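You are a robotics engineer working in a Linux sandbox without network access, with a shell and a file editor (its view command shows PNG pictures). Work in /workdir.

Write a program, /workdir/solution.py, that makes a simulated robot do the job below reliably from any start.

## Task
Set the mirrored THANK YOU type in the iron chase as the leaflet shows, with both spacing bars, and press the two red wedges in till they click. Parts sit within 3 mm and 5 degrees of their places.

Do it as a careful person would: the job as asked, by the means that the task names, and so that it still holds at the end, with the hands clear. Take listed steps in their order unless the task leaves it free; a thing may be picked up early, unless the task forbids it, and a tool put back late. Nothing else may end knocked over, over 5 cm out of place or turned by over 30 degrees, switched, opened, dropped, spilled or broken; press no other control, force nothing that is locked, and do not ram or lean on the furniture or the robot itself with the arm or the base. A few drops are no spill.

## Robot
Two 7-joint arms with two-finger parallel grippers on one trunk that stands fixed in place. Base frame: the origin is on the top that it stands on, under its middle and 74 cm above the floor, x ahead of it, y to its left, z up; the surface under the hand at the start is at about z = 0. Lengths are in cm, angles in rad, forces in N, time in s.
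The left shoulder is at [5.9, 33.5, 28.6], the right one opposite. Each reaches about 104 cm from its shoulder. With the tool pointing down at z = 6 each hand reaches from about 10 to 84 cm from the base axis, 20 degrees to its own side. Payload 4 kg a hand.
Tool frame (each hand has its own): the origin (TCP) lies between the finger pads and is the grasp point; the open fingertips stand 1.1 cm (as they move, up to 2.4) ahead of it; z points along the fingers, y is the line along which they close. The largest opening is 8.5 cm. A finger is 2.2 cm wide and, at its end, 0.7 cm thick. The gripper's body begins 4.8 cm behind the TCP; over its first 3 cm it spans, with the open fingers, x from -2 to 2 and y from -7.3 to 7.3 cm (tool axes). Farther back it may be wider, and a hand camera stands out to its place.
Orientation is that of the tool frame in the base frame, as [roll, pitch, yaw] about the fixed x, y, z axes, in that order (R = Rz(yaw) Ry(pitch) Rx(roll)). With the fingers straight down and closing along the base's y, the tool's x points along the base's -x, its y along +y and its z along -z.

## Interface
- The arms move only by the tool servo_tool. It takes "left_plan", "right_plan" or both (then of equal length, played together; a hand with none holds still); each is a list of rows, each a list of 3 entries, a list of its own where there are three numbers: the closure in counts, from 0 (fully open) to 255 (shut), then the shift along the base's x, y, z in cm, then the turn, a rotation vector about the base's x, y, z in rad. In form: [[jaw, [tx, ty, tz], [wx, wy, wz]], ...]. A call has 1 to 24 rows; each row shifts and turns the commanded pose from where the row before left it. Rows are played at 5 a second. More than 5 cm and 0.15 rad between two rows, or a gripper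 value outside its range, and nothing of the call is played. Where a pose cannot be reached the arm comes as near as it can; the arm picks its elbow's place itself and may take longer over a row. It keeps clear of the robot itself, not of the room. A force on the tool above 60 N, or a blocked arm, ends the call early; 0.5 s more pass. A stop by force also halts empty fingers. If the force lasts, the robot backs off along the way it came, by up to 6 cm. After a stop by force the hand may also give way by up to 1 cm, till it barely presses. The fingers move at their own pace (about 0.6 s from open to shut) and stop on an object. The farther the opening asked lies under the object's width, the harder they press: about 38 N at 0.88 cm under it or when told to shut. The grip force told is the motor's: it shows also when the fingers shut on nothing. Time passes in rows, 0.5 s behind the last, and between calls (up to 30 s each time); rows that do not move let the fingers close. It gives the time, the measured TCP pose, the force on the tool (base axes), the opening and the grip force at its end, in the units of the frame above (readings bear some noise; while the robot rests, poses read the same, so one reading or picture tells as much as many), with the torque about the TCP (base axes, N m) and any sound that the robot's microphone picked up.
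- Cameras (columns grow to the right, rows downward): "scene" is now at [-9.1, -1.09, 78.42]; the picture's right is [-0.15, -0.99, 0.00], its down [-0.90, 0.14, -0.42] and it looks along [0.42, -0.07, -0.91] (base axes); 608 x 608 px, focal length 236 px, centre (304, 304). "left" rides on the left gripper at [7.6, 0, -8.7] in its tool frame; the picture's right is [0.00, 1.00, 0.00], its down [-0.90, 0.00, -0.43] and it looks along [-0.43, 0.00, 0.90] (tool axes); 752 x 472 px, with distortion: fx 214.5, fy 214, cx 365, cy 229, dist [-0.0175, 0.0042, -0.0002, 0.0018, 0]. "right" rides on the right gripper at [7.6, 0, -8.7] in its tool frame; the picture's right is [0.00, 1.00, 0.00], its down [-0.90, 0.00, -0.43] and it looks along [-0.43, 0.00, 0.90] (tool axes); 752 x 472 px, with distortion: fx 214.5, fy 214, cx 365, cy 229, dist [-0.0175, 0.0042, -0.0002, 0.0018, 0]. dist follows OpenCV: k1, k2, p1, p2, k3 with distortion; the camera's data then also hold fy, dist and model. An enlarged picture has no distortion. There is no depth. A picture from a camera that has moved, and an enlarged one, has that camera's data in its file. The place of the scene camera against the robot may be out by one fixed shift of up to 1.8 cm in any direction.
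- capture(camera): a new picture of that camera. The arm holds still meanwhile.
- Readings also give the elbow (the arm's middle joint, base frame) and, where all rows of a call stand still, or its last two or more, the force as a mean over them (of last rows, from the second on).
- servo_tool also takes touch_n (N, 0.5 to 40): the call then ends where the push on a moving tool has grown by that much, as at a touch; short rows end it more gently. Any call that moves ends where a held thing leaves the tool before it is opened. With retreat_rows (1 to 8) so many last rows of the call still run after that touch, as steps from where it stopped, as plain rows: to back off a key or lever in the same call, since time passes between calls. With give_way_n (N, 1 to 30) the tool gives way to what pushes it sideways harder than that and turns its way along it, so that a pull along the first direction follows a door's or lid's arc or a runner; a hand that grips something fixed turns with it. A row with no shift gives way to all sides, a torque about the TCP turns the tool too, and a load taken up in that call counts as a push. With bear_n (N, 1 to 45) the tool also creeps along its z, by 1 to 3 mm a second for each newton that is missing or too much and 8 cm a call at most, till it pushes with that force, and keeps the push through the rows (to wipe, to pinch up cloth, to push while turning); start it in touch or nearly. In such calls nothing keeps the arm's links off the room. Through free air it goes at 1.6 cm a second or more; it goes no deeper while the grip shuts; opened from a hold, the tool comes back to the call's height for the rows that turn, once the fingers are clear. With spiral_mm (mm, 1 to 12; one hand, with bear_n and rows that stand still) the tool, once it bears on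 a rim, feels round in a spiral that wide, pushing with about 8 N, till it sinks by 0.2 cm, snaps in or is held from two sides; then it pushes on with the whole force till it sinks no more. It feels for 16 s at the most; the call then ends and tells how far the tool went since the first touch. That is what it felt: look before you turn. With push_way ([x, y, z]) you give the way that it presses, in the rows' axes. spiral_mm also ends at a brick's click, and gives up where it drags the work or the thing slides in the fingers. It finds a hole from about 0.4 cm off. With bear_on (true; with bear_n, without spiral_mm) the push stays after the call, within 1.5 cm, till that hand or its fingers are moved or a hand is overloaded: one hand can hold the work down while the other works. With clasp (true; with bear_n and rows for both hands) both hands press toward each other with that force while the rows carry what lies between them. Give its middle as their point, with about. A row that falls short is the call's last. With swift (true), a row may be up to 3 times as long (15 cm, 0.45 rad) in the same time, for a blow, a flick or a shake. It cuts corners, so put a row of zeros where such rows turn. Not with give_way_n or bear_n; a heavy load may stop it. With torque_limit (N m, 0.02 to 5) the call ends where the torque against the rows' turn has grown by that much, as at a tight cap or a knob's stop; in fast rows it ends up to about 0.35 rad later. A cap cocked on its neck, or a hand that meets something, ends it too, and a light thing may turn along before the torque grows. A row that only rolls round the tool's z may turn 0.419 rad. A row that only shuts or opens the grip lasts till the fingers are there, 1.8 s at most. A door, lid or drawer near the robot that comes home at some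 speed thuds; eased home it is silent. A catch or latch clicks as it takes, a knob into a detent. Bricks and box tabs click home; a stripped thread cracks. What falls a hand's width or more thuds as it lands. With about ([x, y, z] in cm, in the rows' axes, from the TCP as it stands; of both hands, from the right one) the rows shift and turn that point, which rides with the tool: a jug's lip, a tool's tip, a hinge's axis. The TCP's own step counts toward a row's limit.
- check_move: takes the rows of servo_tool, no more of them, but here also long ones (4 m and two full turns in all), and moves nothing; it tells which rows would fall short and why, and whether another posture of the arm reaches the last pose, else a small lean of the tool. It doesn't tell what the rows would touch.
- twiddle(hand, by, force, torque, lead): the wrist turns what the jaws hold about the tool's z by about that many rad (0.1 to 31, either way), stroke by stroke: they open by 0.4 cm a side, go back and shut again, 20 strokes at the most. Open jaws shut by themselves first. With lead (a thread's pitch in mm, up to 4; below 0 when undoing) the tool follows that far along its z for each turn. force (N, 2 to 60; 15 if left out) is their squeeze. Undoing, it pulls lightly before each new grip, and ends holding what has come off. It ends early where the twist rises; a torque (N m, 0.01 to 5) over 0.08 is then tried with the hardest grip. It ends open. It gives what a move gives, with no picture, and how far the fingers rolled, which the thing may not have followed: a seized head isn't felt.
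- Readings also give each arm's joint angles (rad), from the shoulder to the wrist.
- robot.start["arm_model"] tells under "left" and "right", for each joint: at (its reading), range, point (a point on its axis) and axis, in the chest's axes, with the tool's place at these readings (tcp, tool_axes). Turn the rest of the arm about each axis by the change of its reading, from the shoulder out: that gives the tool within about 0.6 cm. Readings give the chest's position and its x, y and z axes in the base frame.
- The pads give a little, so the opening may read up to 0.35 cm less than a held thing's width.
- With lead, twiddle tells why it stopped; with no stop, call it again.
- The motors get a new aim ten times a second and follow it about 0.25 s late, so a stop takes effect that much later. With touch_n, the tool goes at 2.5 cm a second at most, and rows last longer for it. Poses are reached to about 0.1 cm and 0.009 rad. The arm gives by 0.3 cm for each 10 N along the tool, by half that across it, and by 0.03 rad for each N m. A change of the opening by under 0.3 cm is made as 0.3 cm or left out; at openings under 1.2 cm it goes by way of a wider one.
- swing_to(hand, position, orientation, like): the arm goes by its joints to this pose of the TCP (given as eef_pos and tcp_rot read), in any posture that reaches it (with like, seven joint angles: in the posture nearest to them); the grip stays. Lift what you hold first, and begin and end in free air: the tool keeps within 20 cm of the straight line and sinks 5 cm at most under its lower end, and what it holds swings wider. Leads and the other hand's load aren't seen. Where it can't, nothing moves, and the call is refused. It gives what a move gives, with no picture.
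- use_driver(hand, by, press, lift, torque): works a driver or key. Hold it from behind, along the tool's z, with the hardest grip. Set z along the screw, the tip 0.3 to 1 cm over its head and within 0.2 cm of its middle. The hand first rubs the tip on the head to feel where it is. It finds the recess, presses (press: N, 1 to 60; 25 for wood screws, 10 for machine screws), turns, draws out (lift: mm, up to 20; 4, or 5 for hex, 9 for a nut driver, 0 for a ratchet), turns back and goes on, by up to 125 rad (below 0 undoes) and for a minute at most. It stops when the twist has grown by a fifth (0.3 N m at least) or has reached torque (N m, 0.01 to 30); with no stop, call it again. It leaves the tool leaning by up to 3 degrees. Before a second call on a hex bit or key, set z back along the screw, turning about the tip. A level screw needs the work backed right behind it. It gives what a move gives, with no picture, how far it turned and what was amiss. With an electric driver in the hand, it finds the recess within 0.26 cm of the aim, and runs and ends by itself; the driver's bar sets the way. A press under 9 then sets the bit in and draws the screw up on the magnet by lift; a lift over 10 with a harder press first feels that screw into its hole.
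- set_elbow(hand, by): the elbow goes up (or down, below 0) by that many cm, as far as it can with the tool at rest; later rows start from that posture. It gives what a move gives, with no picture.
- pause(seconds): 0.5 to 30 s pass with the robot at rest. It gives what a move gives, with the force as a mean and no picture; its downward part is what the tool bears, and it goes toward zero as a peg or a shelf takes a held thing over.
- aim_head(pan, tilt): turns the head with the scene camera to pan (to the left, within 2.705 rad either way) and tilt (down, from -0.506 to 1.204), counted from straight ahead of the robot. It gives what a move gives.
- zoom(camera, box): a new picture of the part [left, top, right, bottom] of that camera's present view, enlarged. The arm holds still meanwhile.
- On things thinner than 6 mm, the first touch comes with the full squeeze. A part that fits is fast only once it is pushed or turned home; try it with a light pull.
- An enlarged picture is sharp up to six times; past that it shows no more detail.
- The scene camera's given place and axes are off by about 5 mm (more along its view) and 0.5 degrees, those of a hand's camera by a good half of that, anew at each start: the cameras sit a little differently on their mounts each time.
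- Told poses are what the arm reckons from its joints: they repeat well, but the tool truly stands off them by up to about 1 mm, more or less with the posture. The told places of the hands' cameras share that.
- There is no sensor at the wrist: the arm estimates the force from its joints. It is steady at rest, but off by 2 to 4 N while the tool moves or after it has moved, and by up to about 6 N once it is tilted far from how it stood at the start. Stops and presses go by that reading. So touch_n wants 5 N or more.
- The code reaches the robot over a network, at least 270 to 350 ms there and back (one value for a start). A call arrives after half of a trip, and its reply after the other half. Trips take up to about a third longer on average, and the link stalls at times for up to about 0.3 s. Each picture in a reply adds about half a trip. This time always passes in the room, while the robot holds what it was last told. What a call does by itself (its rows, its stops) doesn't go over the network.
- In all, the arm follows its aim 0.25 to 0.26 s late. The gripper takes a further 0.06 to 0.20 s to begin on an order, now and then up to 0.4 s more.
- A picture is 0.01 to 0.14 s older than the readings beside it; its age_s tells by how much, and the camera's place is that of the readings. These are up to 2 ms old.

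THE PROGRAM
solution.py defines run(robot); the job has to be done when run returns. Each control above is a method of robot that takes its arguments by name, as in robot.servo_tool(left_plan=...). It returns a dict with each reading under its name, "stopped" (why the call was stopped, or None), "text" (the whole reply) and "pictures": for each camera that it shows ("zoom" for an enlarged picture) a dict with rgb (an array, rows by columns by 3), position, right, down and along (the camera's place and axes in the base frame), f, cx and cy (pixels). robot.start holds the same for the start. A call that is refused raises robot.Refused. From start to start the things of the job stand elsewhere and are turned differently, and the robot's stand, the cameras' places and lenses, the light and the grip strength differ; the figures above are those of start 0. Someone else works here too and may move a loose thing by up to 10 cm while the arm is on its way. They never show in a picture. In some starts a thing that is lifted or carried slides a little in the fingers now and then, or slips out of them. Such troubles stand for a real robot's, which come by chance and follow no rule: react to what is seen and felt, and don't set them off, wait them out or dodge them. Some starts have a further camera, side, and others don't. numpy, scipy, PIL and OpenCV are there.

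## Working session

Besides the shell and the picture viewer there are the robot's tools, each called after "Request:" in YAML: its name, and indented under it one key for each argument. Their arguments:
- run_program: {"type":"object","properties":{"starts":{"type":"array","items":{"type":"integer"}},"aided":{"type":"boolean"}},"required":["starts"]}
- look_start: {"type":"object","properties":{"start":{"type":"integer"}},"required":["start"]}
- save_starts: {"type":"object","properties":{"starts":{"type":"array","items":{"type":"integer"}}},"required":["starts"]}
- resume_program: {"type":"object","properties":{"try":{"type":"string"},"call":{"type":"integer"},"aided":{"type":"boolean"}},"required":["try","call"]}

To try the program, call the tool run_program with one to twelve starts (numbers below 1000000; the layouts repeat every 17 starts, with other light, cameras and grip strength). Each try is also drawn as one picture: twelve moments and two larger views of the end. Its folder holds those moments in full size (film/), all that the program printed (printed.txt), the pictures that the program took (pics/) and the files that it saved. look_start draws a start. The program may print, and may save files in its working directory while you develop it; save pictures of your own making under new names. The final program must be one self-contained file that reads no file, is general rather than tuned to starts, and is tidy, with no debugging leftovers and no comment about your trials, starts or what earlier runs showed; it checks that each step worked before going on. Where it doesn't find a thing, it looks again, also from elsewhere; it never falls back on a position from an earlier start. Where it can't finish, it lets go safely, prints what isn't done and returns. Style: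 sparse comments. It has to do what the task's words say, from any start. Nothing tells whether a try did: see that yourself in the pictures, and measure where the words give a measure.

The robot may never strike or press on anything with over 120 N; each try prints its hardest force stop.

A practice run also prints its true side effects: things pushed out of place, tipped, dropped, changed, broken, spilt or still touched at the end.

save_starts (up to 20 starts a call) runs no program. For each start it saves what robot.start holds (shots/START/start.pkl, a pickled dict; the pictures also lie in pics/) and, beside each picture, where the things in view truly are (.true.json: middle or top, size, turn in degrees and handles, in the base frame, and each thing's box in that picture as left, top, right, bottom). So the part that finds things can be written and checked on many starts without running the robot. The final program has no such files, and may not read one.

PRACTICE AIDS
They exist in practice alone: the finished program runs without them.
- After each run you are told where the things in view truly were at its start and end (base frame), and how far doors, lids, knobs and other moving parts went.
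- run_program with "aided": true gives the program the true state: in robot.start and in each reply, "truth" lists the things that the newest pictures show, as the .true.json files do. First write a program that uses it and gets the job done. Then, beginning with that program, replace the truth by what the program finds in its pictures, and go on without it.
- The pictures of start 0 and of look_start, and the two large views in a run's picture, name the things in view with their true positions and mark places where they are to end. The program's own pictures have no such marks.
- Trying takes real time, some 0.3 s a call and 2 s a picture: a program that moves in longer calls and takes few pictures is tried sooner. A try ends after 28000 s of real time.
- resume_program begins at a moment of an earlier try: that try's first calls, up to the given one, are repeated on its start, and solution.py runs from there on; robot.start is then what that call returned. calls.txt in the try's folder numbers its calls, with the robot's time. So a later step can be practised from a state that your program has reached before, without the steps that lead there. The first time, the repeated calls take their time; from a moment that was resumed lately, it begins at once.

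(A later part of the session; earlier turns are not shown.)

```bash
cd /workdir; cat src/g_job.py; cat dev/dbg.py dev/drop2.py | head -150
```

```text
# ---------------------------------------------------------------- the job

LOOK_RISE = 4.5
TILTS = (0.0, 0.15, -0.15, 0.3, -0.3, 0.45, -0.45)
BAR_GAP, CLASH = 1.25, 30
IN_CHASE = np.array([1, 1, 0.01, 0.002, 0.002, 0.2])


class Hold:
    """A way for an arm to hold a part; grip is the tool's pose in the part's frame."""

    def __init__(self, arm, shape, quarter, tilt, depth, aside=0.0, play=1.3):
        self.arm, self.shape, self.tilt, self.key = arm, shape, tilt, (arm.side, quarter % 2, tilt)
        self.width = shape.size[1 - quarter % 2]
        self.opening = self.width + play + 0.5 * (not arm.calibrated)
        lean = 1.1 * math.sin(tilt)
        tips = (pose(aside * np.eye(3)[quarter % 2], yaw=quarter * math.pi / 2)
                @ tool_pose((lean, 0, shape.height - depth + abs(lean)), 0, tilt))
        self.grip = tips @ pose((0, 0, -tip_reach(self.width)))
        order = [1, 0, 2, 4, 3, 5] if quarter % 2 else slice(None)
        self.firm = np.array([0.5, 0.02, 0.002, 0.001, 0.001, 0.003])[order]
        self.slid = np.array([0.5, 0.02, 0.3, 0.001, 0.2, 0.003])[order]
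        self.part = None

    def clash(self, frame, things):
        """How deep the open fingers would reach into other things."""
        half = self.opening / 2
        tips = carry(frame @ self.grip, box(np.linspace(-1.1, 1.1, 7), (-half - 0.8, -half, half, half + 0.8),
                                            (tip_reach(self.opening),)))
        depths = [(shape.size * [0.5, 0.5, 1] + 0.15 - np.abs(carry(inverse(place), tips))).min(1).max()
                  for shape, place in things if gap(place, frame) < shape.radius + 5]
        return max(depths + [0.0])

    @property
    def tips(self):
        """How high the fingertips are over the part's foot."""
        return carry(self.grip, fingertips(self.width))[:, 2].min()


class Job(Bench):
    def __init__(self, robot):
        super().__init__(robot)
        self.misses, self.rolled = [], np.eye(4)

    # ---- choosing how

    @contextlib.contextmanager
    def trying(self, hold, frame):
        """Remember a hold that fails at a place."""
        self.misses.append((frame, hold.key))
        yield
        self.misses.pop()

    def distrust(self, hold, frame):
        keys = [key for place, key in self.misses if gap(place, frame) < 1.5]
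        return sum((key[0] == hold.key[0]) + (key[:2] == hold.key[:2]) + 6 * (key == hold.key) for key in keys)

    def hindrance(self, hold, frame, heights):
        """How awkward it is to have a part at a pose in this hold."""
        arm, tool = hold.arm, frame @ hold.grip
        if not (arm.can_reach(tool) and arm.can_reach(raised(tool, LOOK_RISE))):
            return math.inf
        winding = max(0.0, abs(arm.coordinates(tool)[5]) - 1.6)
        strain = max(0.0, np.linalg.norm(arm.wrist(tool)) - 68)
        return intrusion(heights, carry(tool, hand_points(hold.opening))) + 1.5 * winding + 0.5 * strain

    def setting_holds(self, slot):
        """The holds in which a part can go into its slot, with their costs."""
        shape, place, ground = slot.shape, self.chase @ slot.pose, self.table.heights([])
        depth = max(0.6, FLOOR + shape.height - slot.tips)
        aside = 0.0 if shape in (BAR, WEDGE) else 0.25  # keeps the fingers off the block set before
        found = []
        for arm, quarter, tilt in itertools.product(self.arms, range(0, 4, 1 if shape is WEDGE else 2), TILTS):
            hold = Hold(arm, shape, quarter, tilt, depth, aside)
            cost = self.hindrance(hold, place, ground) + 5 * abs(tilt) + 40 * abs(tilt) ** 3
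            cost += 1.5 * (not arm.calibrated) + 0.5 * (arm is self.right) + 0.5 * self.distrust(hold, place)
            if cost < math.inf:
                found.append((cost, hold))
        return found

    def carrying_holds(self, part, heights):
        """The holds in which a part can be lifted from where it is, with their costs."""
        shape, things, found = part.shape, self.things(part), []
        grips = [(min(1.5, shape.height - 0.35), 0.0, 1.3)] + [(0.9, aside, 0.7) for aside in (0.0, 0.7, -0.7)]
        quarters = range(0, 4, 2 if shape.upright is BAR else 1)
        for arm, quarter, tilt, grip in itertools.product(self.arms, quarters, TILTS + (0.6, -0.6, 0.75, -0.75), grips):
            hold = Hold(arm, shape, quarter, tilt, *grip)
            cost = self.hindrance(hold, part.pose, heights) + 4 * abs(tilt) + 3 * (grip is not grips[0])
            if cost < math.inf:
                found.append((cost + CLASH * hold.clash(part.pose, things) + self.distrust(hold, part.pose), hold))
        return sorted(found, key=lambda option: option[0])

    def best_pick(self, holds, frame, heights, things=()):
        options = [(cost + self.hindrance(hold, place, heights) + CLASH * hold.clash(place, things)
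                    + self.distrust(hold, place), hold, place)
                   for cost, hold in holds for place in alike(hold.shape, frame)]
        return min(options, key=lambda option: option[0], default=(math.inf, None, None))

    def free_spots(self, part, near):
        """Places where a part can be put down, nearest first."""
        room = shrunk(self.heights(part) < 0.1, part.shape.radius + 2.5) & shrunk(self.table.free, part.shape.radius + 4)
        places = CELLS[::4, ::4][room[::4, ::4]]
        found = []
        for place in places[np.argsort(np.linalg.norm(places - near * [1, 1, 0], axis=1))]:
            if len(found) < 16 and 15 < place[0] < 44 and all(np.linalg.norm(place - other) > 5 for other in found):
                found.append(place)
        return found

    def best_relay(self, holds, part, heights):
        """The best way to move a part to where it can be taken for setting: (cost, hold, from, to)."""
        carriers = self.carrying_holds(part, heights)[:8]
        holds = sorted(holds, key=lambda c: c[0])[:8]
        best = (math.inf, None, None, None)
        for place, yaw in itertools.product(self.free_spots(part, (part.pose + self.chase)[:3, 3] / 2), np.arange(8)):
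            frame = pose(place, yaw=yaw * math.pi / 4)
            cost, hold = min(((c + self.hindrance(h, frame, heights), h) for c, h in carriers),
                             key=lambda c: c[0], default=(math.inf, None))
            cost += 0.03 * (gap(frame, part.pose) + gap(frame, self.chase))
            if cost < best[0]:
                cost += self.best_pick(holds, frame, heights)[0]
                if cost < best[0]:
                    best = (cost, hold, part.pose, frame)
        return best

    def choose(self, slot):
        """Which part to take and how: (part, hold, its pose, where to put it down on the way or None)."""
        holds = self.setting_holds(slot)
        options = []
        parts = [p for p in self.loose if p.shape is slot.shape]
        for part in [p for p in parts if p.pose[2, 3] > 0.1] or parts:  # one that lies on the chase goes first
            heights, doubt = self.heights(part), 30 * max(0.0, SURE + 0.05 - part.quality)
            cost, hold, frame = self.best_pick(holds, part.pose, heights, self.things(part))
            options.append((cost + doubt, part, hold, frame, None))
            if cost > min((c for c, _ in holds), default=math.inf) + 4:
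                cost, hold, frame, stop = self.best_relay(holds, part, heights)
                options.append((cost + doubt + 3, part, hold, frame, stop))
        cost, *choice = min(options, key=lambda option: option[0])
        if cost == math.inf:
            raise Trouble(f"the {slot.shape.name} is out of reach")
        log("PLAN", slot.shape.name, choice[1].key, "cost", round(cost, 1), ps(choice[2]), "via " + ps(choice[3]) if choice[3] is not None else "")  #DBG
        return choice

    # ---- taking a part

    def pick(self, part, hold, frame):
        arm, shape = hold.arm, part.shape
        self.travel(arm, raised(frame @ hold.grip, LOOK_RISE), hold.opening)
        picture = arm.look_at(carry(frame, shape.hull(1.5)))
        stands = shape is shape.upright and slant(frame) < 0.01
        sighting = (identify(picture, frame[:3, 3], slack=self.slack(arm)) if stands
                    else find_fallen(picture, shape.upright, carry(frame, UP * shape.height)))
        if sighting is None or sighting.support < FOUND:
            log("  gone", sighting and (sighting.shape.name, sighting.support))  #DBG
            self.loose.remove(part)
            raise Trouble(f"the {shape.name} is not where it was")
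        seen = laid_flat(sighting.pose, frame[2, 3]) if stands else settled(sighting.pose)
        seen = min(alike(sighting.shape, seen), key=lambda f: twist(f, frame))
        part.shape, part.pose, part.quality = sighting.shape, seen, sighting.support
        log("  close", part.shape.name, ps(seen), round(sighting.support, 2), level=2)  #DBG
        if part.shape is not shape or gap(seen, frame) > 1.5 or twist(seen, frame) > 0.2:
            raise Trouble(f"the {shape.name} has moved")
        grasp = seen @ hold.grip
        arm.move(shifted(grasp, 2.3 * seen[:3, 2]))
        if arm.feel(grasp) and arm.pose[2, 3] > grasp[2, 3] + 0.15:
            raise Trouble(f"a finger met something at the {shape.name}")
        arm.grip(hold.width - 1.0)
        log("  width", arm.width, hold.width, "dz", round(arm.pose[2, 3] - grasp[2, 3], 2), level=2)  #DBG
        if not -0.4 < arm.width - hold.width < 0.25:
            part.quality = 0.0
            raise Trouble(f"the grip missed the {shape.name}")
        self.loose.remove(part)
        arm.load, hold.part = hold, part
        hold.grip = raised(hold.grip, arm.pose[2, 3] - grasp[2, 3])

    def sight_load(self, arm, others=()):
        """Measure how the part sits between the fingers. Gives its pose."""
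        load = arm.load
        if arm.width < load.width - 0.5:
            raise Trouble(f"the {load.shape.name} has slipped out")
        guess = arm.pose @ inverse(load.grip)
        picture, shape = arm.look_at(carry(guess, load.shape.hull(0.8))), load.shape.among(guess, others)
        firm, slid = (locate(picture, shape, guess, 0.8, 0.0, slack) for slack in (load.firm, load.slid))
        lead = inverse(guess) @ slid.pose
        lead0 = inverse(guess) @ firm.pose  #DBG
        log("  in hand", lead0[:3, 3], round(firm.support, 2), "free", lead[:3, 3], rotvec(lead[:3, :3]), round(slid.support, 2), level=2 if firm.support > .8 and np.abs(lead[:3, 3]).max() < .15 else 1)  #DBG
        moved = abs(lead[2, 3]) > 0.3 or twist(guess, slid.pose) * load.shape.radius > 0.12
        sighting = slid if slid.support > firm.support + (-0.05 if moved else 0.15) else firm
        if sighting.support < 0.5:
            raise Trouble(f"the {load.shape.name} is not as it was in the fingers")
        load.grip = inverse(sighting.pose) @ arm.pose
        return sighting.pose

    def let_go(self, arm, by):
        arm.grip(arm.load.width + by)
        arm.load = None
        arm.move(raised(arm.aim, LOOK_RISE), step=1.5)

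    def put_down(self, arm, frame):
        load = arm.load
        self.travel(arm, raised(frame, CARRY_Z) @ load.grip)
        if arm.calibrated:
            with contextlib.suppress(Trouble):
                self.sight_load(arm)
        arm.feel(raised(frame, 0.03) @ load.grip)
        if (arm.pose @ inverse(load.grip))[2, 3] > frame[2, 3] + 0.9:
            self.table.mark_taken(footprint(carry(frame, load.shape.hull(1.0))))
            raise Trouble("something stands in the way")
        self.let_go(arm, 1.3)
        load.part.pose = frame
        self.loose.append(load.part)

    def put_aside(self, arm, stance=np.eye(4)):
        load, heights = arm.load, self.heights()
        here = arm.pose @ inverse(load.grip)
        frames = [pose(place, yaw=heading(here) + k * math.pi / 4) @ stance
                  for place in self.free_spots(load.part, here[:3, 3]) for k in range(8)]
        if not frames:
            raise Trouble("there is no room to put a part down")
        self.put_down(arm, min(frames, key=lambda f: self.hindrance(load, f, heights) + 0.1 * gap(f, here)))

    def roll_over(self, part):
        """Put a tumbled part down tipped past its edge, so that it comes to rest on its next side."""
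        part.pose = min(alike(part.shape, part.pose), key=lambda f: twist(f, self.rolled))
        stance = pose(axes=turn([math.atan2(*part.shape.size[1:]) + 0.3, 0, 0]))
        stance = raised(stance, -carry(stance, part.shape.corners)[:, 2].min())
        options = [(cost + 40 * slant(stance @ hold.grip) ** 3, hold)
                   for cost, hold in self.carrying_holds(part, self.heights(part))]
        if not options:
            raise Trouble(f"the {part.shape.name} is out of reach")
        hold = min(options, key=lambda option: option[0])[1]
        log("ROLL", part.shape.name, part.shape.size, hold.key, ps(part.pose), round(min(o[0] for o in options), 1))  #DBG
        with self.trying(hold, part.pose):
            self.pick(part, hold, part.pose)
        self.put_aside(hold.arm, stance)
        self.loose.remove(part)
        self.rolled = laid_flat(part.pose)
        self.look_near(hold.arm, part.shape.upright, self.rolled[:3, 3])

    # ---- setting a part

    def tool_at(self, load, slot, x, y, z, pitch=0.0):
        """The tool's pose with the part that far off its slot and its foot at a height."""
        return self.chase @ shifted(slot.pose, (x, y, z - FLOOR)) @ pose(axes=turn([0, pitch, 0])) @ load.grip

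    def way_in(self, load, slot, level, attempt):
        """Legs of part poses (x, y, z, pitch): down beside the slot, then against the wall and the neighbours."""
        press = 0.22 + 0.08 * attempt
        if slot.shape in (BAR, WEDGE):
            y, pitch = (-BAR_GAP, 0.07) if slot.shape is BAR else (-0.07, 0.18)
            tools = {side: self.tool_at(load, slot, 0, y, RIM, pitch * side) for side in (-1, 1)}
            sides = [s for s in sorted(tools, key=lambda s: tools[s][2, 2]) if load.arm.can_reach(tools[s])] or [1]
            side = sides[attempt % len(sides)]
            return ([(-0.35 * side, y, RIM + 0.8, pitch * side), (-0.35 * side, y, RIM, pitch * side)],
                    [(press * side, y, RIM, pitch * side)],
                    [(press * side, y, RIM - 0.3), (0.15 * side, y, level), (0, y, level)])
        aside = 1.0 + 0.4 * attempt
        if slot.last:
            return ([(aside, -0.4, RIM + 0.35)], [(-press, -0.4, RIM + 0.35)], [(-press, -0.4, level)],
                    [(-0.1, 0.18, level), (0, 0.05, level)])
        return [(aside, -0.4, level)], [(-press, -0.4, level), (-0.18, 0.18, level), (-0.05, 0.05, level)]

    def insert(self, arm, slot, attempt):
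        """Bring the held part into the chase. Gives whether it is in."""
        load = arm.load
        first = self.way_in(load, slot, FLOOR, attempt)[0][0]
        self.travel(arm, self.tool_at(load, slot, *first[:2], CARRY_Z))
        self.sight_load(arm)
        self.sight_chase(arm)
        level = max(FLOOR + 0.12, slot.tips - load.tips)
< truncated lines 272-280 >
...d"] else 2)  #DBG
            if height > max(leg[-1][2] + 0.25, FLOOR + 0.45):
                log("TROUBLE caught")  #DBG
                arm.feel(self.tool_at(load, slot, 0.4 * first[0], first[1], height + 0.7), force=15)
                return False
        feet = carry(self.sight_load(arm, [(CHASE, self.chase)] + self.contents()), slot.shape.corners[::2])
        log("  seat", ps(inverse(self.chase @ slot.pose) @ arm.pose @ inverse(load.grip)), feet[:, 2], level=2)  #DBG
        return feet[:, 2].max() < RIM - 0.15

    def shut_fingers(self, slot, x, y, z, tool):
        """A pose of the shut hand, turned like a given one, with its lowest edge at a place near the slot."""
        tips = carry(pose(axes=tool[:3, :3]), fingertips(0))
        lowest = np.average(tips, 0, np.exp((tips[:, 2].min() - tips[:, 2]) / 0.08))
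        return pose(carry(self.chase, (slot.pose[0, 3] + x, slot.pose[1, 3] + y, z)) - [*lowest[:2], tips[:, 2].min()],
                    tool[:3, :3])

    def push_bar(self, arm, slot, tool):
        """Slide the bar home with the shut fingers, which may have to ride just over the rim."""
        behind, height = -(BAR.size[1] / 2 + 0.75), RIM - 0.5
        arm.opening = 0
        arm.move(self.shut_fingers(slot, 0, behind - BAR_GAP - 0.5, 3.6, tool))
        arm.grip(0)
        low = self.shut_fingers(slot, 0, behind - BAR_GAP - 0.5, height, tool)
        arm.feel(low, step=0.3)
        rise = arm.pose[2, 3] + 0.1 - low[2, 3]
        log("  pusher at", height + rise, arm.link.reading[arm.side + "_force"], level=2)  #DBG
        if height + rise < FLOOR + BAR.height - 0.05:
            arm.move(raised(low, rise))
            arm.feel(self.shut_fingers(slot, 0, behind + 0.3, height + rise, tool), step=0.3, force=9)
            log("  pushed", carry(inverse(self.chase @ slot.pose), arm.pose[:3, 3]), arm.link.reading[arm.side + "_force"], level=2)  #DBG
            arm.move(raised(shifted(arm.aim, -0.6 * self.chase[:3, 1]), 0.5))
        arm.move(raised(arm.aim, 2.0), tool, step=1.5)

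    def press_wedge(self, arm, slot, tool, force):
        top = FLOOR + WEDGE.height
        arm.opening = 0
        arm.move(self.shut_fingers(slot, 0, 0, top + 1.5, tool))
        arm.grip(0)
        arm.feel(self.shut_fingers(slot, 0, 0, top - 3.0, tool), step=0.22, force=force)
        log("  pressed", round(carry(arm.pose, fingertips(0))[:, 2].min() - top, 2), arm.link.reading[arm.side + "_force"])  #DBG
        arm.move(tool, step=1.5)

    def pusher(self, arm, slot):
        """The best pose for the empty hand over a slot, with little turning from where it is."""
        options = [(cost, raised(self.chase @ slot.pose @ hold.grip, LOOK_RISE))
                   for cost, hold in self.setting_holds(slot) if hold.arm is arm]
        return min(options, key=lambda o: o[0] + 0.5 * twist(o[1], arm.aim), default=(0, arm.aim))[1]

    def sight_slot(self, arm, slot, picture=None):
        frame = self.chase @ slot.pose
        picture = picture or arm.look_at(carry(frame, slot.shape.hull(1.5)))
        shape = slot.shape.among(frame, [(CHASE, self.chase)] + self.contents(slot))
        sighting = locate(picture, shape, frame, 1.4, 0.2, IN_CHASE)
        log("  SET", slot.shape.name, ps(inverse(frame) @ sighting.pose), round(sighting.support, 2))  #DBG
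        return sighting

    def sits_home(self, slot, sighting):
        off = inverse(self.chase @ slot.pose) @ sighting.pose
        return sighting.support >= 0.6 and np.abs(carry(off, slot.shape.corners) - slot.shape.corners).max() < 0.25

    def inspect(self, arm, slot):
        """See where the part of a slot stands, from the side as well if it does not seem to be home."""
        sightings = [self.sight_slot(arm, slot)]
        for _, view in self.vantages(arm, (self.chase @ slot.pose)[:3, 3], 10.0)[:3]:
            if self.sits_home(slot, sightings[-1]):
                return sightings[-1]
            if sum(s.support >= SURE for s in sightings) < 2:
                self.travel(arm, view, OPEN)
                sightings.append(self.sight_slot(arm, slot))
        return max(sightings, key=lambda s: (self.sits_home(slot, s), s.support))

    def finish_part(self, arm, slot, clicks):
        """Push a released part home where it needs that, and check it."""
        for force in (32, 40, 40):
            if slot.shape in (BAR, WEDGE):
                tool = self.pusher(arm, slot)
                self.travel(arm, tool)
                if slot.shape is BAR:
                    self.push_bar(arm, slot, tool)
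                else:
                    self.press_wedge(arm, slot, tool, force)
            arm.grip(max(arm.opening, 5.0))
            sighting = self.inspect(arm, slot)
            slot.done = self.sits_home(slot, sighting) and (slot.shape is not WEDGE or self.link.clicks > clicks)
            if slot.done or slot.shape not in (BAR, WEDGE) or sighting.support < 0.6:
                break
        if not slot.done:
            if sighting.support >= FOUND:
                self.loose.append(Part(slot.shape, sighting.pose, sighting.support))
            raise Trouble(f"the {slot.shape.name} is not in its place")

    def fill(self, slot):
        for part in self.loose:
            if part.shape in slot.shape.tumbled:
                return self.roll_over(part)
        if not any(p.shape is slot.shape for p in self.loose):
            self.search(slot.shape)
        part, hold, frame, stop = self.choose(slot)
        arm, clicks = hold.arm, self.link.clicks
        if stop is None and not arm.calibrated:
            with self.trying(hold, self.chase @ slot.pose):
                return self.calibrate(arm)
        with self.trying(hold, frame):
            self.pick(part, hold, frame)
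        if stop is not None:
            return self.put_down(arm, stop)
        with self.trying(hold, self.chase @ slot.pose):
            if not any(self.insert(arm, slot, attempt) for attempt in range(3)):
                raise Trouble(f"the {slot.shape.name} does not go in")
        self.let_go(arm, 0.6 if slot.shape is BAR else 0.9)
        self.finish_part(arm, slot, clicks)

    # ---- when a step fails

    def search(self, shape):
        self.survey(lambda count: any(p.shape is shape for p in self.loose))
        if not any(p.shape is shape for p in self.loose):
            raise Trouble(f"the {shape.name} was not found")

    @property
    def working(self):
        return self.right if self.parked is self.left else self.left

    def recover(self, shape):
        """Get the working hand empty and clear, and look at what lies under it."""
        arm = self.working
        if arm.load and arm.width < arm.load.width - 0.5:
            arm.load = None
        if arm.load:
            self.put_aside(arm)
        else:
            place = arm.aim[:3, 3] * [1, 1, 0]
            arm.grip(max(arm.opening, arm.width + 0.8))
            arm.move(raised(arm.aim, max(0.5, 9 - arm.aim[2, 3])), step=1.5)
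            self.look_near(arm, shape, place)
        if self.astray:
            self.find_chase_again(arm)

    def work_on(self, slot):
        reason = ""
        for _ in range(16):
            try:
                self.fill(slot)
            except Trouble as trouble:
                log("TROUBLE", trouble)  #DBG
                reason = str(trouble)
                for _ in range(0 if isinstance(trouble, Blocked) and not self.working.load else 3):
                    with contextlib.suppress(Trouble):
                        self.recover(slot.shape)
                        break
                    log("TROUBLE in recovery")  #DBG
            if slot.done:
                return
        raise Trouble(reason)

    def check_all(self):
        """Look at the whole chase; a part that seems out of place gets a closer look."""
        views = {arm: self.vantages(arm, self.chase[:3, 3], 10.0) for arm in self.arms if arm.calibrated}
        arm = max(views, key=lambda a: len(views[a]) + 2 * (a is self.working))
        for _, view in views[arm][:1]:
            self.travel(arm, view, OPEN)
        picture = self.sight_chase(arm).picture
        for slot in [s for s in self.slots if not self.sits_home(s, self.sight_slot(arm, s, picture))]:
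            slot.done = self.sits_home(slot, self.inspect(arm, slot))

    def do(self):
        self.first_look()
        save_map(self)  #DBG
        if self.chase is None:
            raise Trouble("the chase was not found")
        for slot in self.slots:
            self.work_on(slot)
        self.check_all()

    def withdraw(self):
        """Put down what is still held and take the hand away."""
        arm = self.working
        if arm.load:
            with contextlib.suppress(Trouble):
                self.put_aside(arm)
        if arm.load:
            with contextlib.suppress(Trouble):
                arm.feel(raised(arm.aim, -arm.aim[2, 3]))
                self.let_go(arm, 1.3)
        with contextlib.suppress(Trouble):
            self.park(arm)


def run(robot):
    job = Job(robot)
    try:
        job.do()
    except Trouble as trouble:
        print(f"Stopped: {trouble}.")
    finally:
        job.withdraw()
    undone = [slot.shape.name for slot in job.slots if not slot.done]
    print(f"Not set: {', '.join(undone)}." if undone else "The type is set and both wedges have clicked.")
    log("END", undone)  #DBG


LEVEL = 2
CLOCK = [None]
BENCH = []
np.set_printoptions(precision=2, suppress=True, linewidth=220)
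_LOG = []
def log(*a, level=1):
    line = " ".join([("%6.1f" % CLOCK[0].reading["time"] if CLOCK[0] else "") + (" " if level == 1 else "~")] + [str(x) for x in a])
    if level <= LEVEL:
        if CLOCK[0] is None:
            print(line)
        else:
            with open("log.txt", "a") as f:
                f.write("%4d" % CLOCK[0].count + line + "\n")
            if str(a[0]).startswith(("END",)): print(line[:150])
def ps(T): return f"[{T[0,3]:.2f} {T[1,3]:.2f} {T[2,3]:.2f} yaw {math.degrees(heading(T)):.1f} tilt {math.degrees(math.acos(min(1,T[2,2]))):.1f}]"
_init, _call, _zoom, _over = Link.__init__, Link.call, Link.zoom, Link.overview
def _new(self, robot):
    _init(self, robot); CLOCK[0] = self; self.count = 0
def _c(self, control, **k):
    self.count += 1
    r = _call(self, control, **k)
    t = self.reading["text"]
    for l in t.splitlines():
        if l.startswith("heard"): log("  HEARD", l[:200])
    if BENCH and BENCH[0].table.free.any() and self.reading["left_elbow"][1] + 8 > BENCH[0].table.wall: log("  ELBOW", self.reading["left_elbow"], "wall", BENCH[0].table.wall)
    return r
def _z(self, *a):
    self.count += 1
    return _zoom(self, *a)
def _o(self):
    self.count += 1
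    return _over(self)
Link.__init__, Link.call, Link.zoom, Link.overview = _new, _c, _z, _o
_clear = Arm.clear_of_robot
def _cl(self, poses):
    self.link.count += 1
    return _clear(self, poses)
Arm.clear_of_robot = _cl
def save_map(b, name="map.png"):
    cv2.imwrite(name, cv2.resize(cv2.applyColorMap(np.uint8(np.clip(b.heights() * 8, 0, 255)), cv2.COLORMAP_JET)[::-1, ::-1], None, fx=2, fy=2))
import pickle
_look, _locate, _identify = Arm.look_at, locate, identify
def _lk(self, points=None):
    p = _look(self, points); p.tag = dict(call=self.link.count, tool=self.pose, width=self.width, side=self.side)
    return p
Arm.look_at = _lk
def _dump(kind, picture, s, **more):
    if CLOCK[0] is not None and hasattr(picture, "tag"):
        with open("fits.pkl", "ab") as f:
            pickle.dump(dict(picture.tag, kind=kind, camera=picture.camera, told=picture.told, name=s and s.shape.name, pose=s and s.pose, support=s and s.support,
                             among=s and [(o.name, into) for o, into in s.shape.neighbours], **more), f)
def locate(picture, shape, guess, *a, **k):
    s = _locate(picture, shape, guess, *a, **k); _dump("locate", picture, s, guess=guess, args=a, kw=k)
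    return s
def identify(picture, place, *a, **k):
    s = _identify(picture, place, *a, **k); _dump("identify", picture, s, guess=place, args=a, kw=k)
    return s

_bi = Bench.__init__
def _nb(self, robot):
    _bi(self, robot); BENCH.append(self)
Bench.__init__ = _nb

_insert = Job.insert
_rng = [None]
def insert(self, arm, slot, attempt):
    if _rng[0] is None:
        _rng[0] = np.random.default_rng(int(abs(self.link.robot.start["left_eef_pos"][0]) * 100) + SEED)
    rng = _rng[0]
    if getattr(slot, "hit", False) or rng.uniform() > SHARE:
        slot.hit = True
        return _insert(self, arm, slot, attempt)
    slot.hit = True
    load, mode = arm.load, rng.choice(MODES)
    here, heights = arm.pose @ inverse(load.grip), self.heights()
    frames = []
    for _ in range(60):
        yaw = heading(here) + rng.uniform(-1.2, 1.2)
        if mode == "rim":
            side, along = rng.integers(4), rng.uniform(-7, 7)
            p = carry(self.chase @ pose(yaw=side * math.pi / 2), (along, 8.2 + rng.uniform(0.1, 1.0), 0))
            f = pose(p + UP * 3.3, yaw=yaw)
        elif mode == "in":
            f = pose(carry(self.chase, (rng.uniform(-6, 6), rng.uniform(-6, 6), 3.4)), yaw=yaw)
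        elif mode == "by":
            side, along = rng.integers(4), rng.uniform(-6, 6)
            edge = self.chase @ pose(yaw=side * math.pi / 2)
            f = pose(carry(edge, (along, 12, 0)), yaw=yaw)
            f = shifted(f, edge[:3, 1] * ((8.1, 8.4)[side % 2] + 0.1 - carry(inverse(edge) @ f, load.shape.corners)[:, 1].min()) + UP * 2.2)
        else:
            spots = self.free_spots(load.part, here[:3, 3])
            axis = load.grip[:3, 1] if load.shape is not BAR else np.array([1.0, 0, 0])
            f = pose(spots[rng.integers(min(5, len(spots)))], yaw=yaw) @ pose(axes=turn(axis * rng.choice([-1, 1]) * (1.0 if load.shape is not BAR else 0.9)))
            f = raised(f, 0.6 - carry(f, load.shape.corners)[:, 2].min())
        near = min([gap(p.pose, f) - p.shape.radius for p in self.loose] + [99])
        if self.hindrance(load, f, self.table.heights([]) if mode != "side" else heights) < 1.5 and (near > load.shape.radius + 0.5):
            frames.append(f)
    if not frames:
        return _insert(self, arm, slot, attempt)
    f = frames[0]
    log("TROUBLE forced", mode, slot.shape.name, ps(f))
    self.travel(arm, raised(f, 3.0) @ load.grip)
    arm.feel(f @ load.grip)
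    arm.grip(load.width + 2.0)
    arm.load = None
    raise Trouble("let fall")
Job.insert = insert
def do(self):
    self.first_look()
    for slot in self.slots[FIRST:LAST]:
        try:
            self.work_on(slot)
        except Trouble as t:
            log("TROUBLE GAVE UP", slot.shape.name, t)
            self.loose = [p for p in self.loose if p.shape is p.shape.upright]
Job.do = do
Job.search = lambda self, shape: (_ for _ in ()).throw(Lost(shape.name))
class Lost(Exception): pass
_work = Job.work_on
def work_on(self, slot):
    try: _work(self, slot)
    except Lost as l: raise Trouble("lost " + str(l))
Job.work_on = work_on
```

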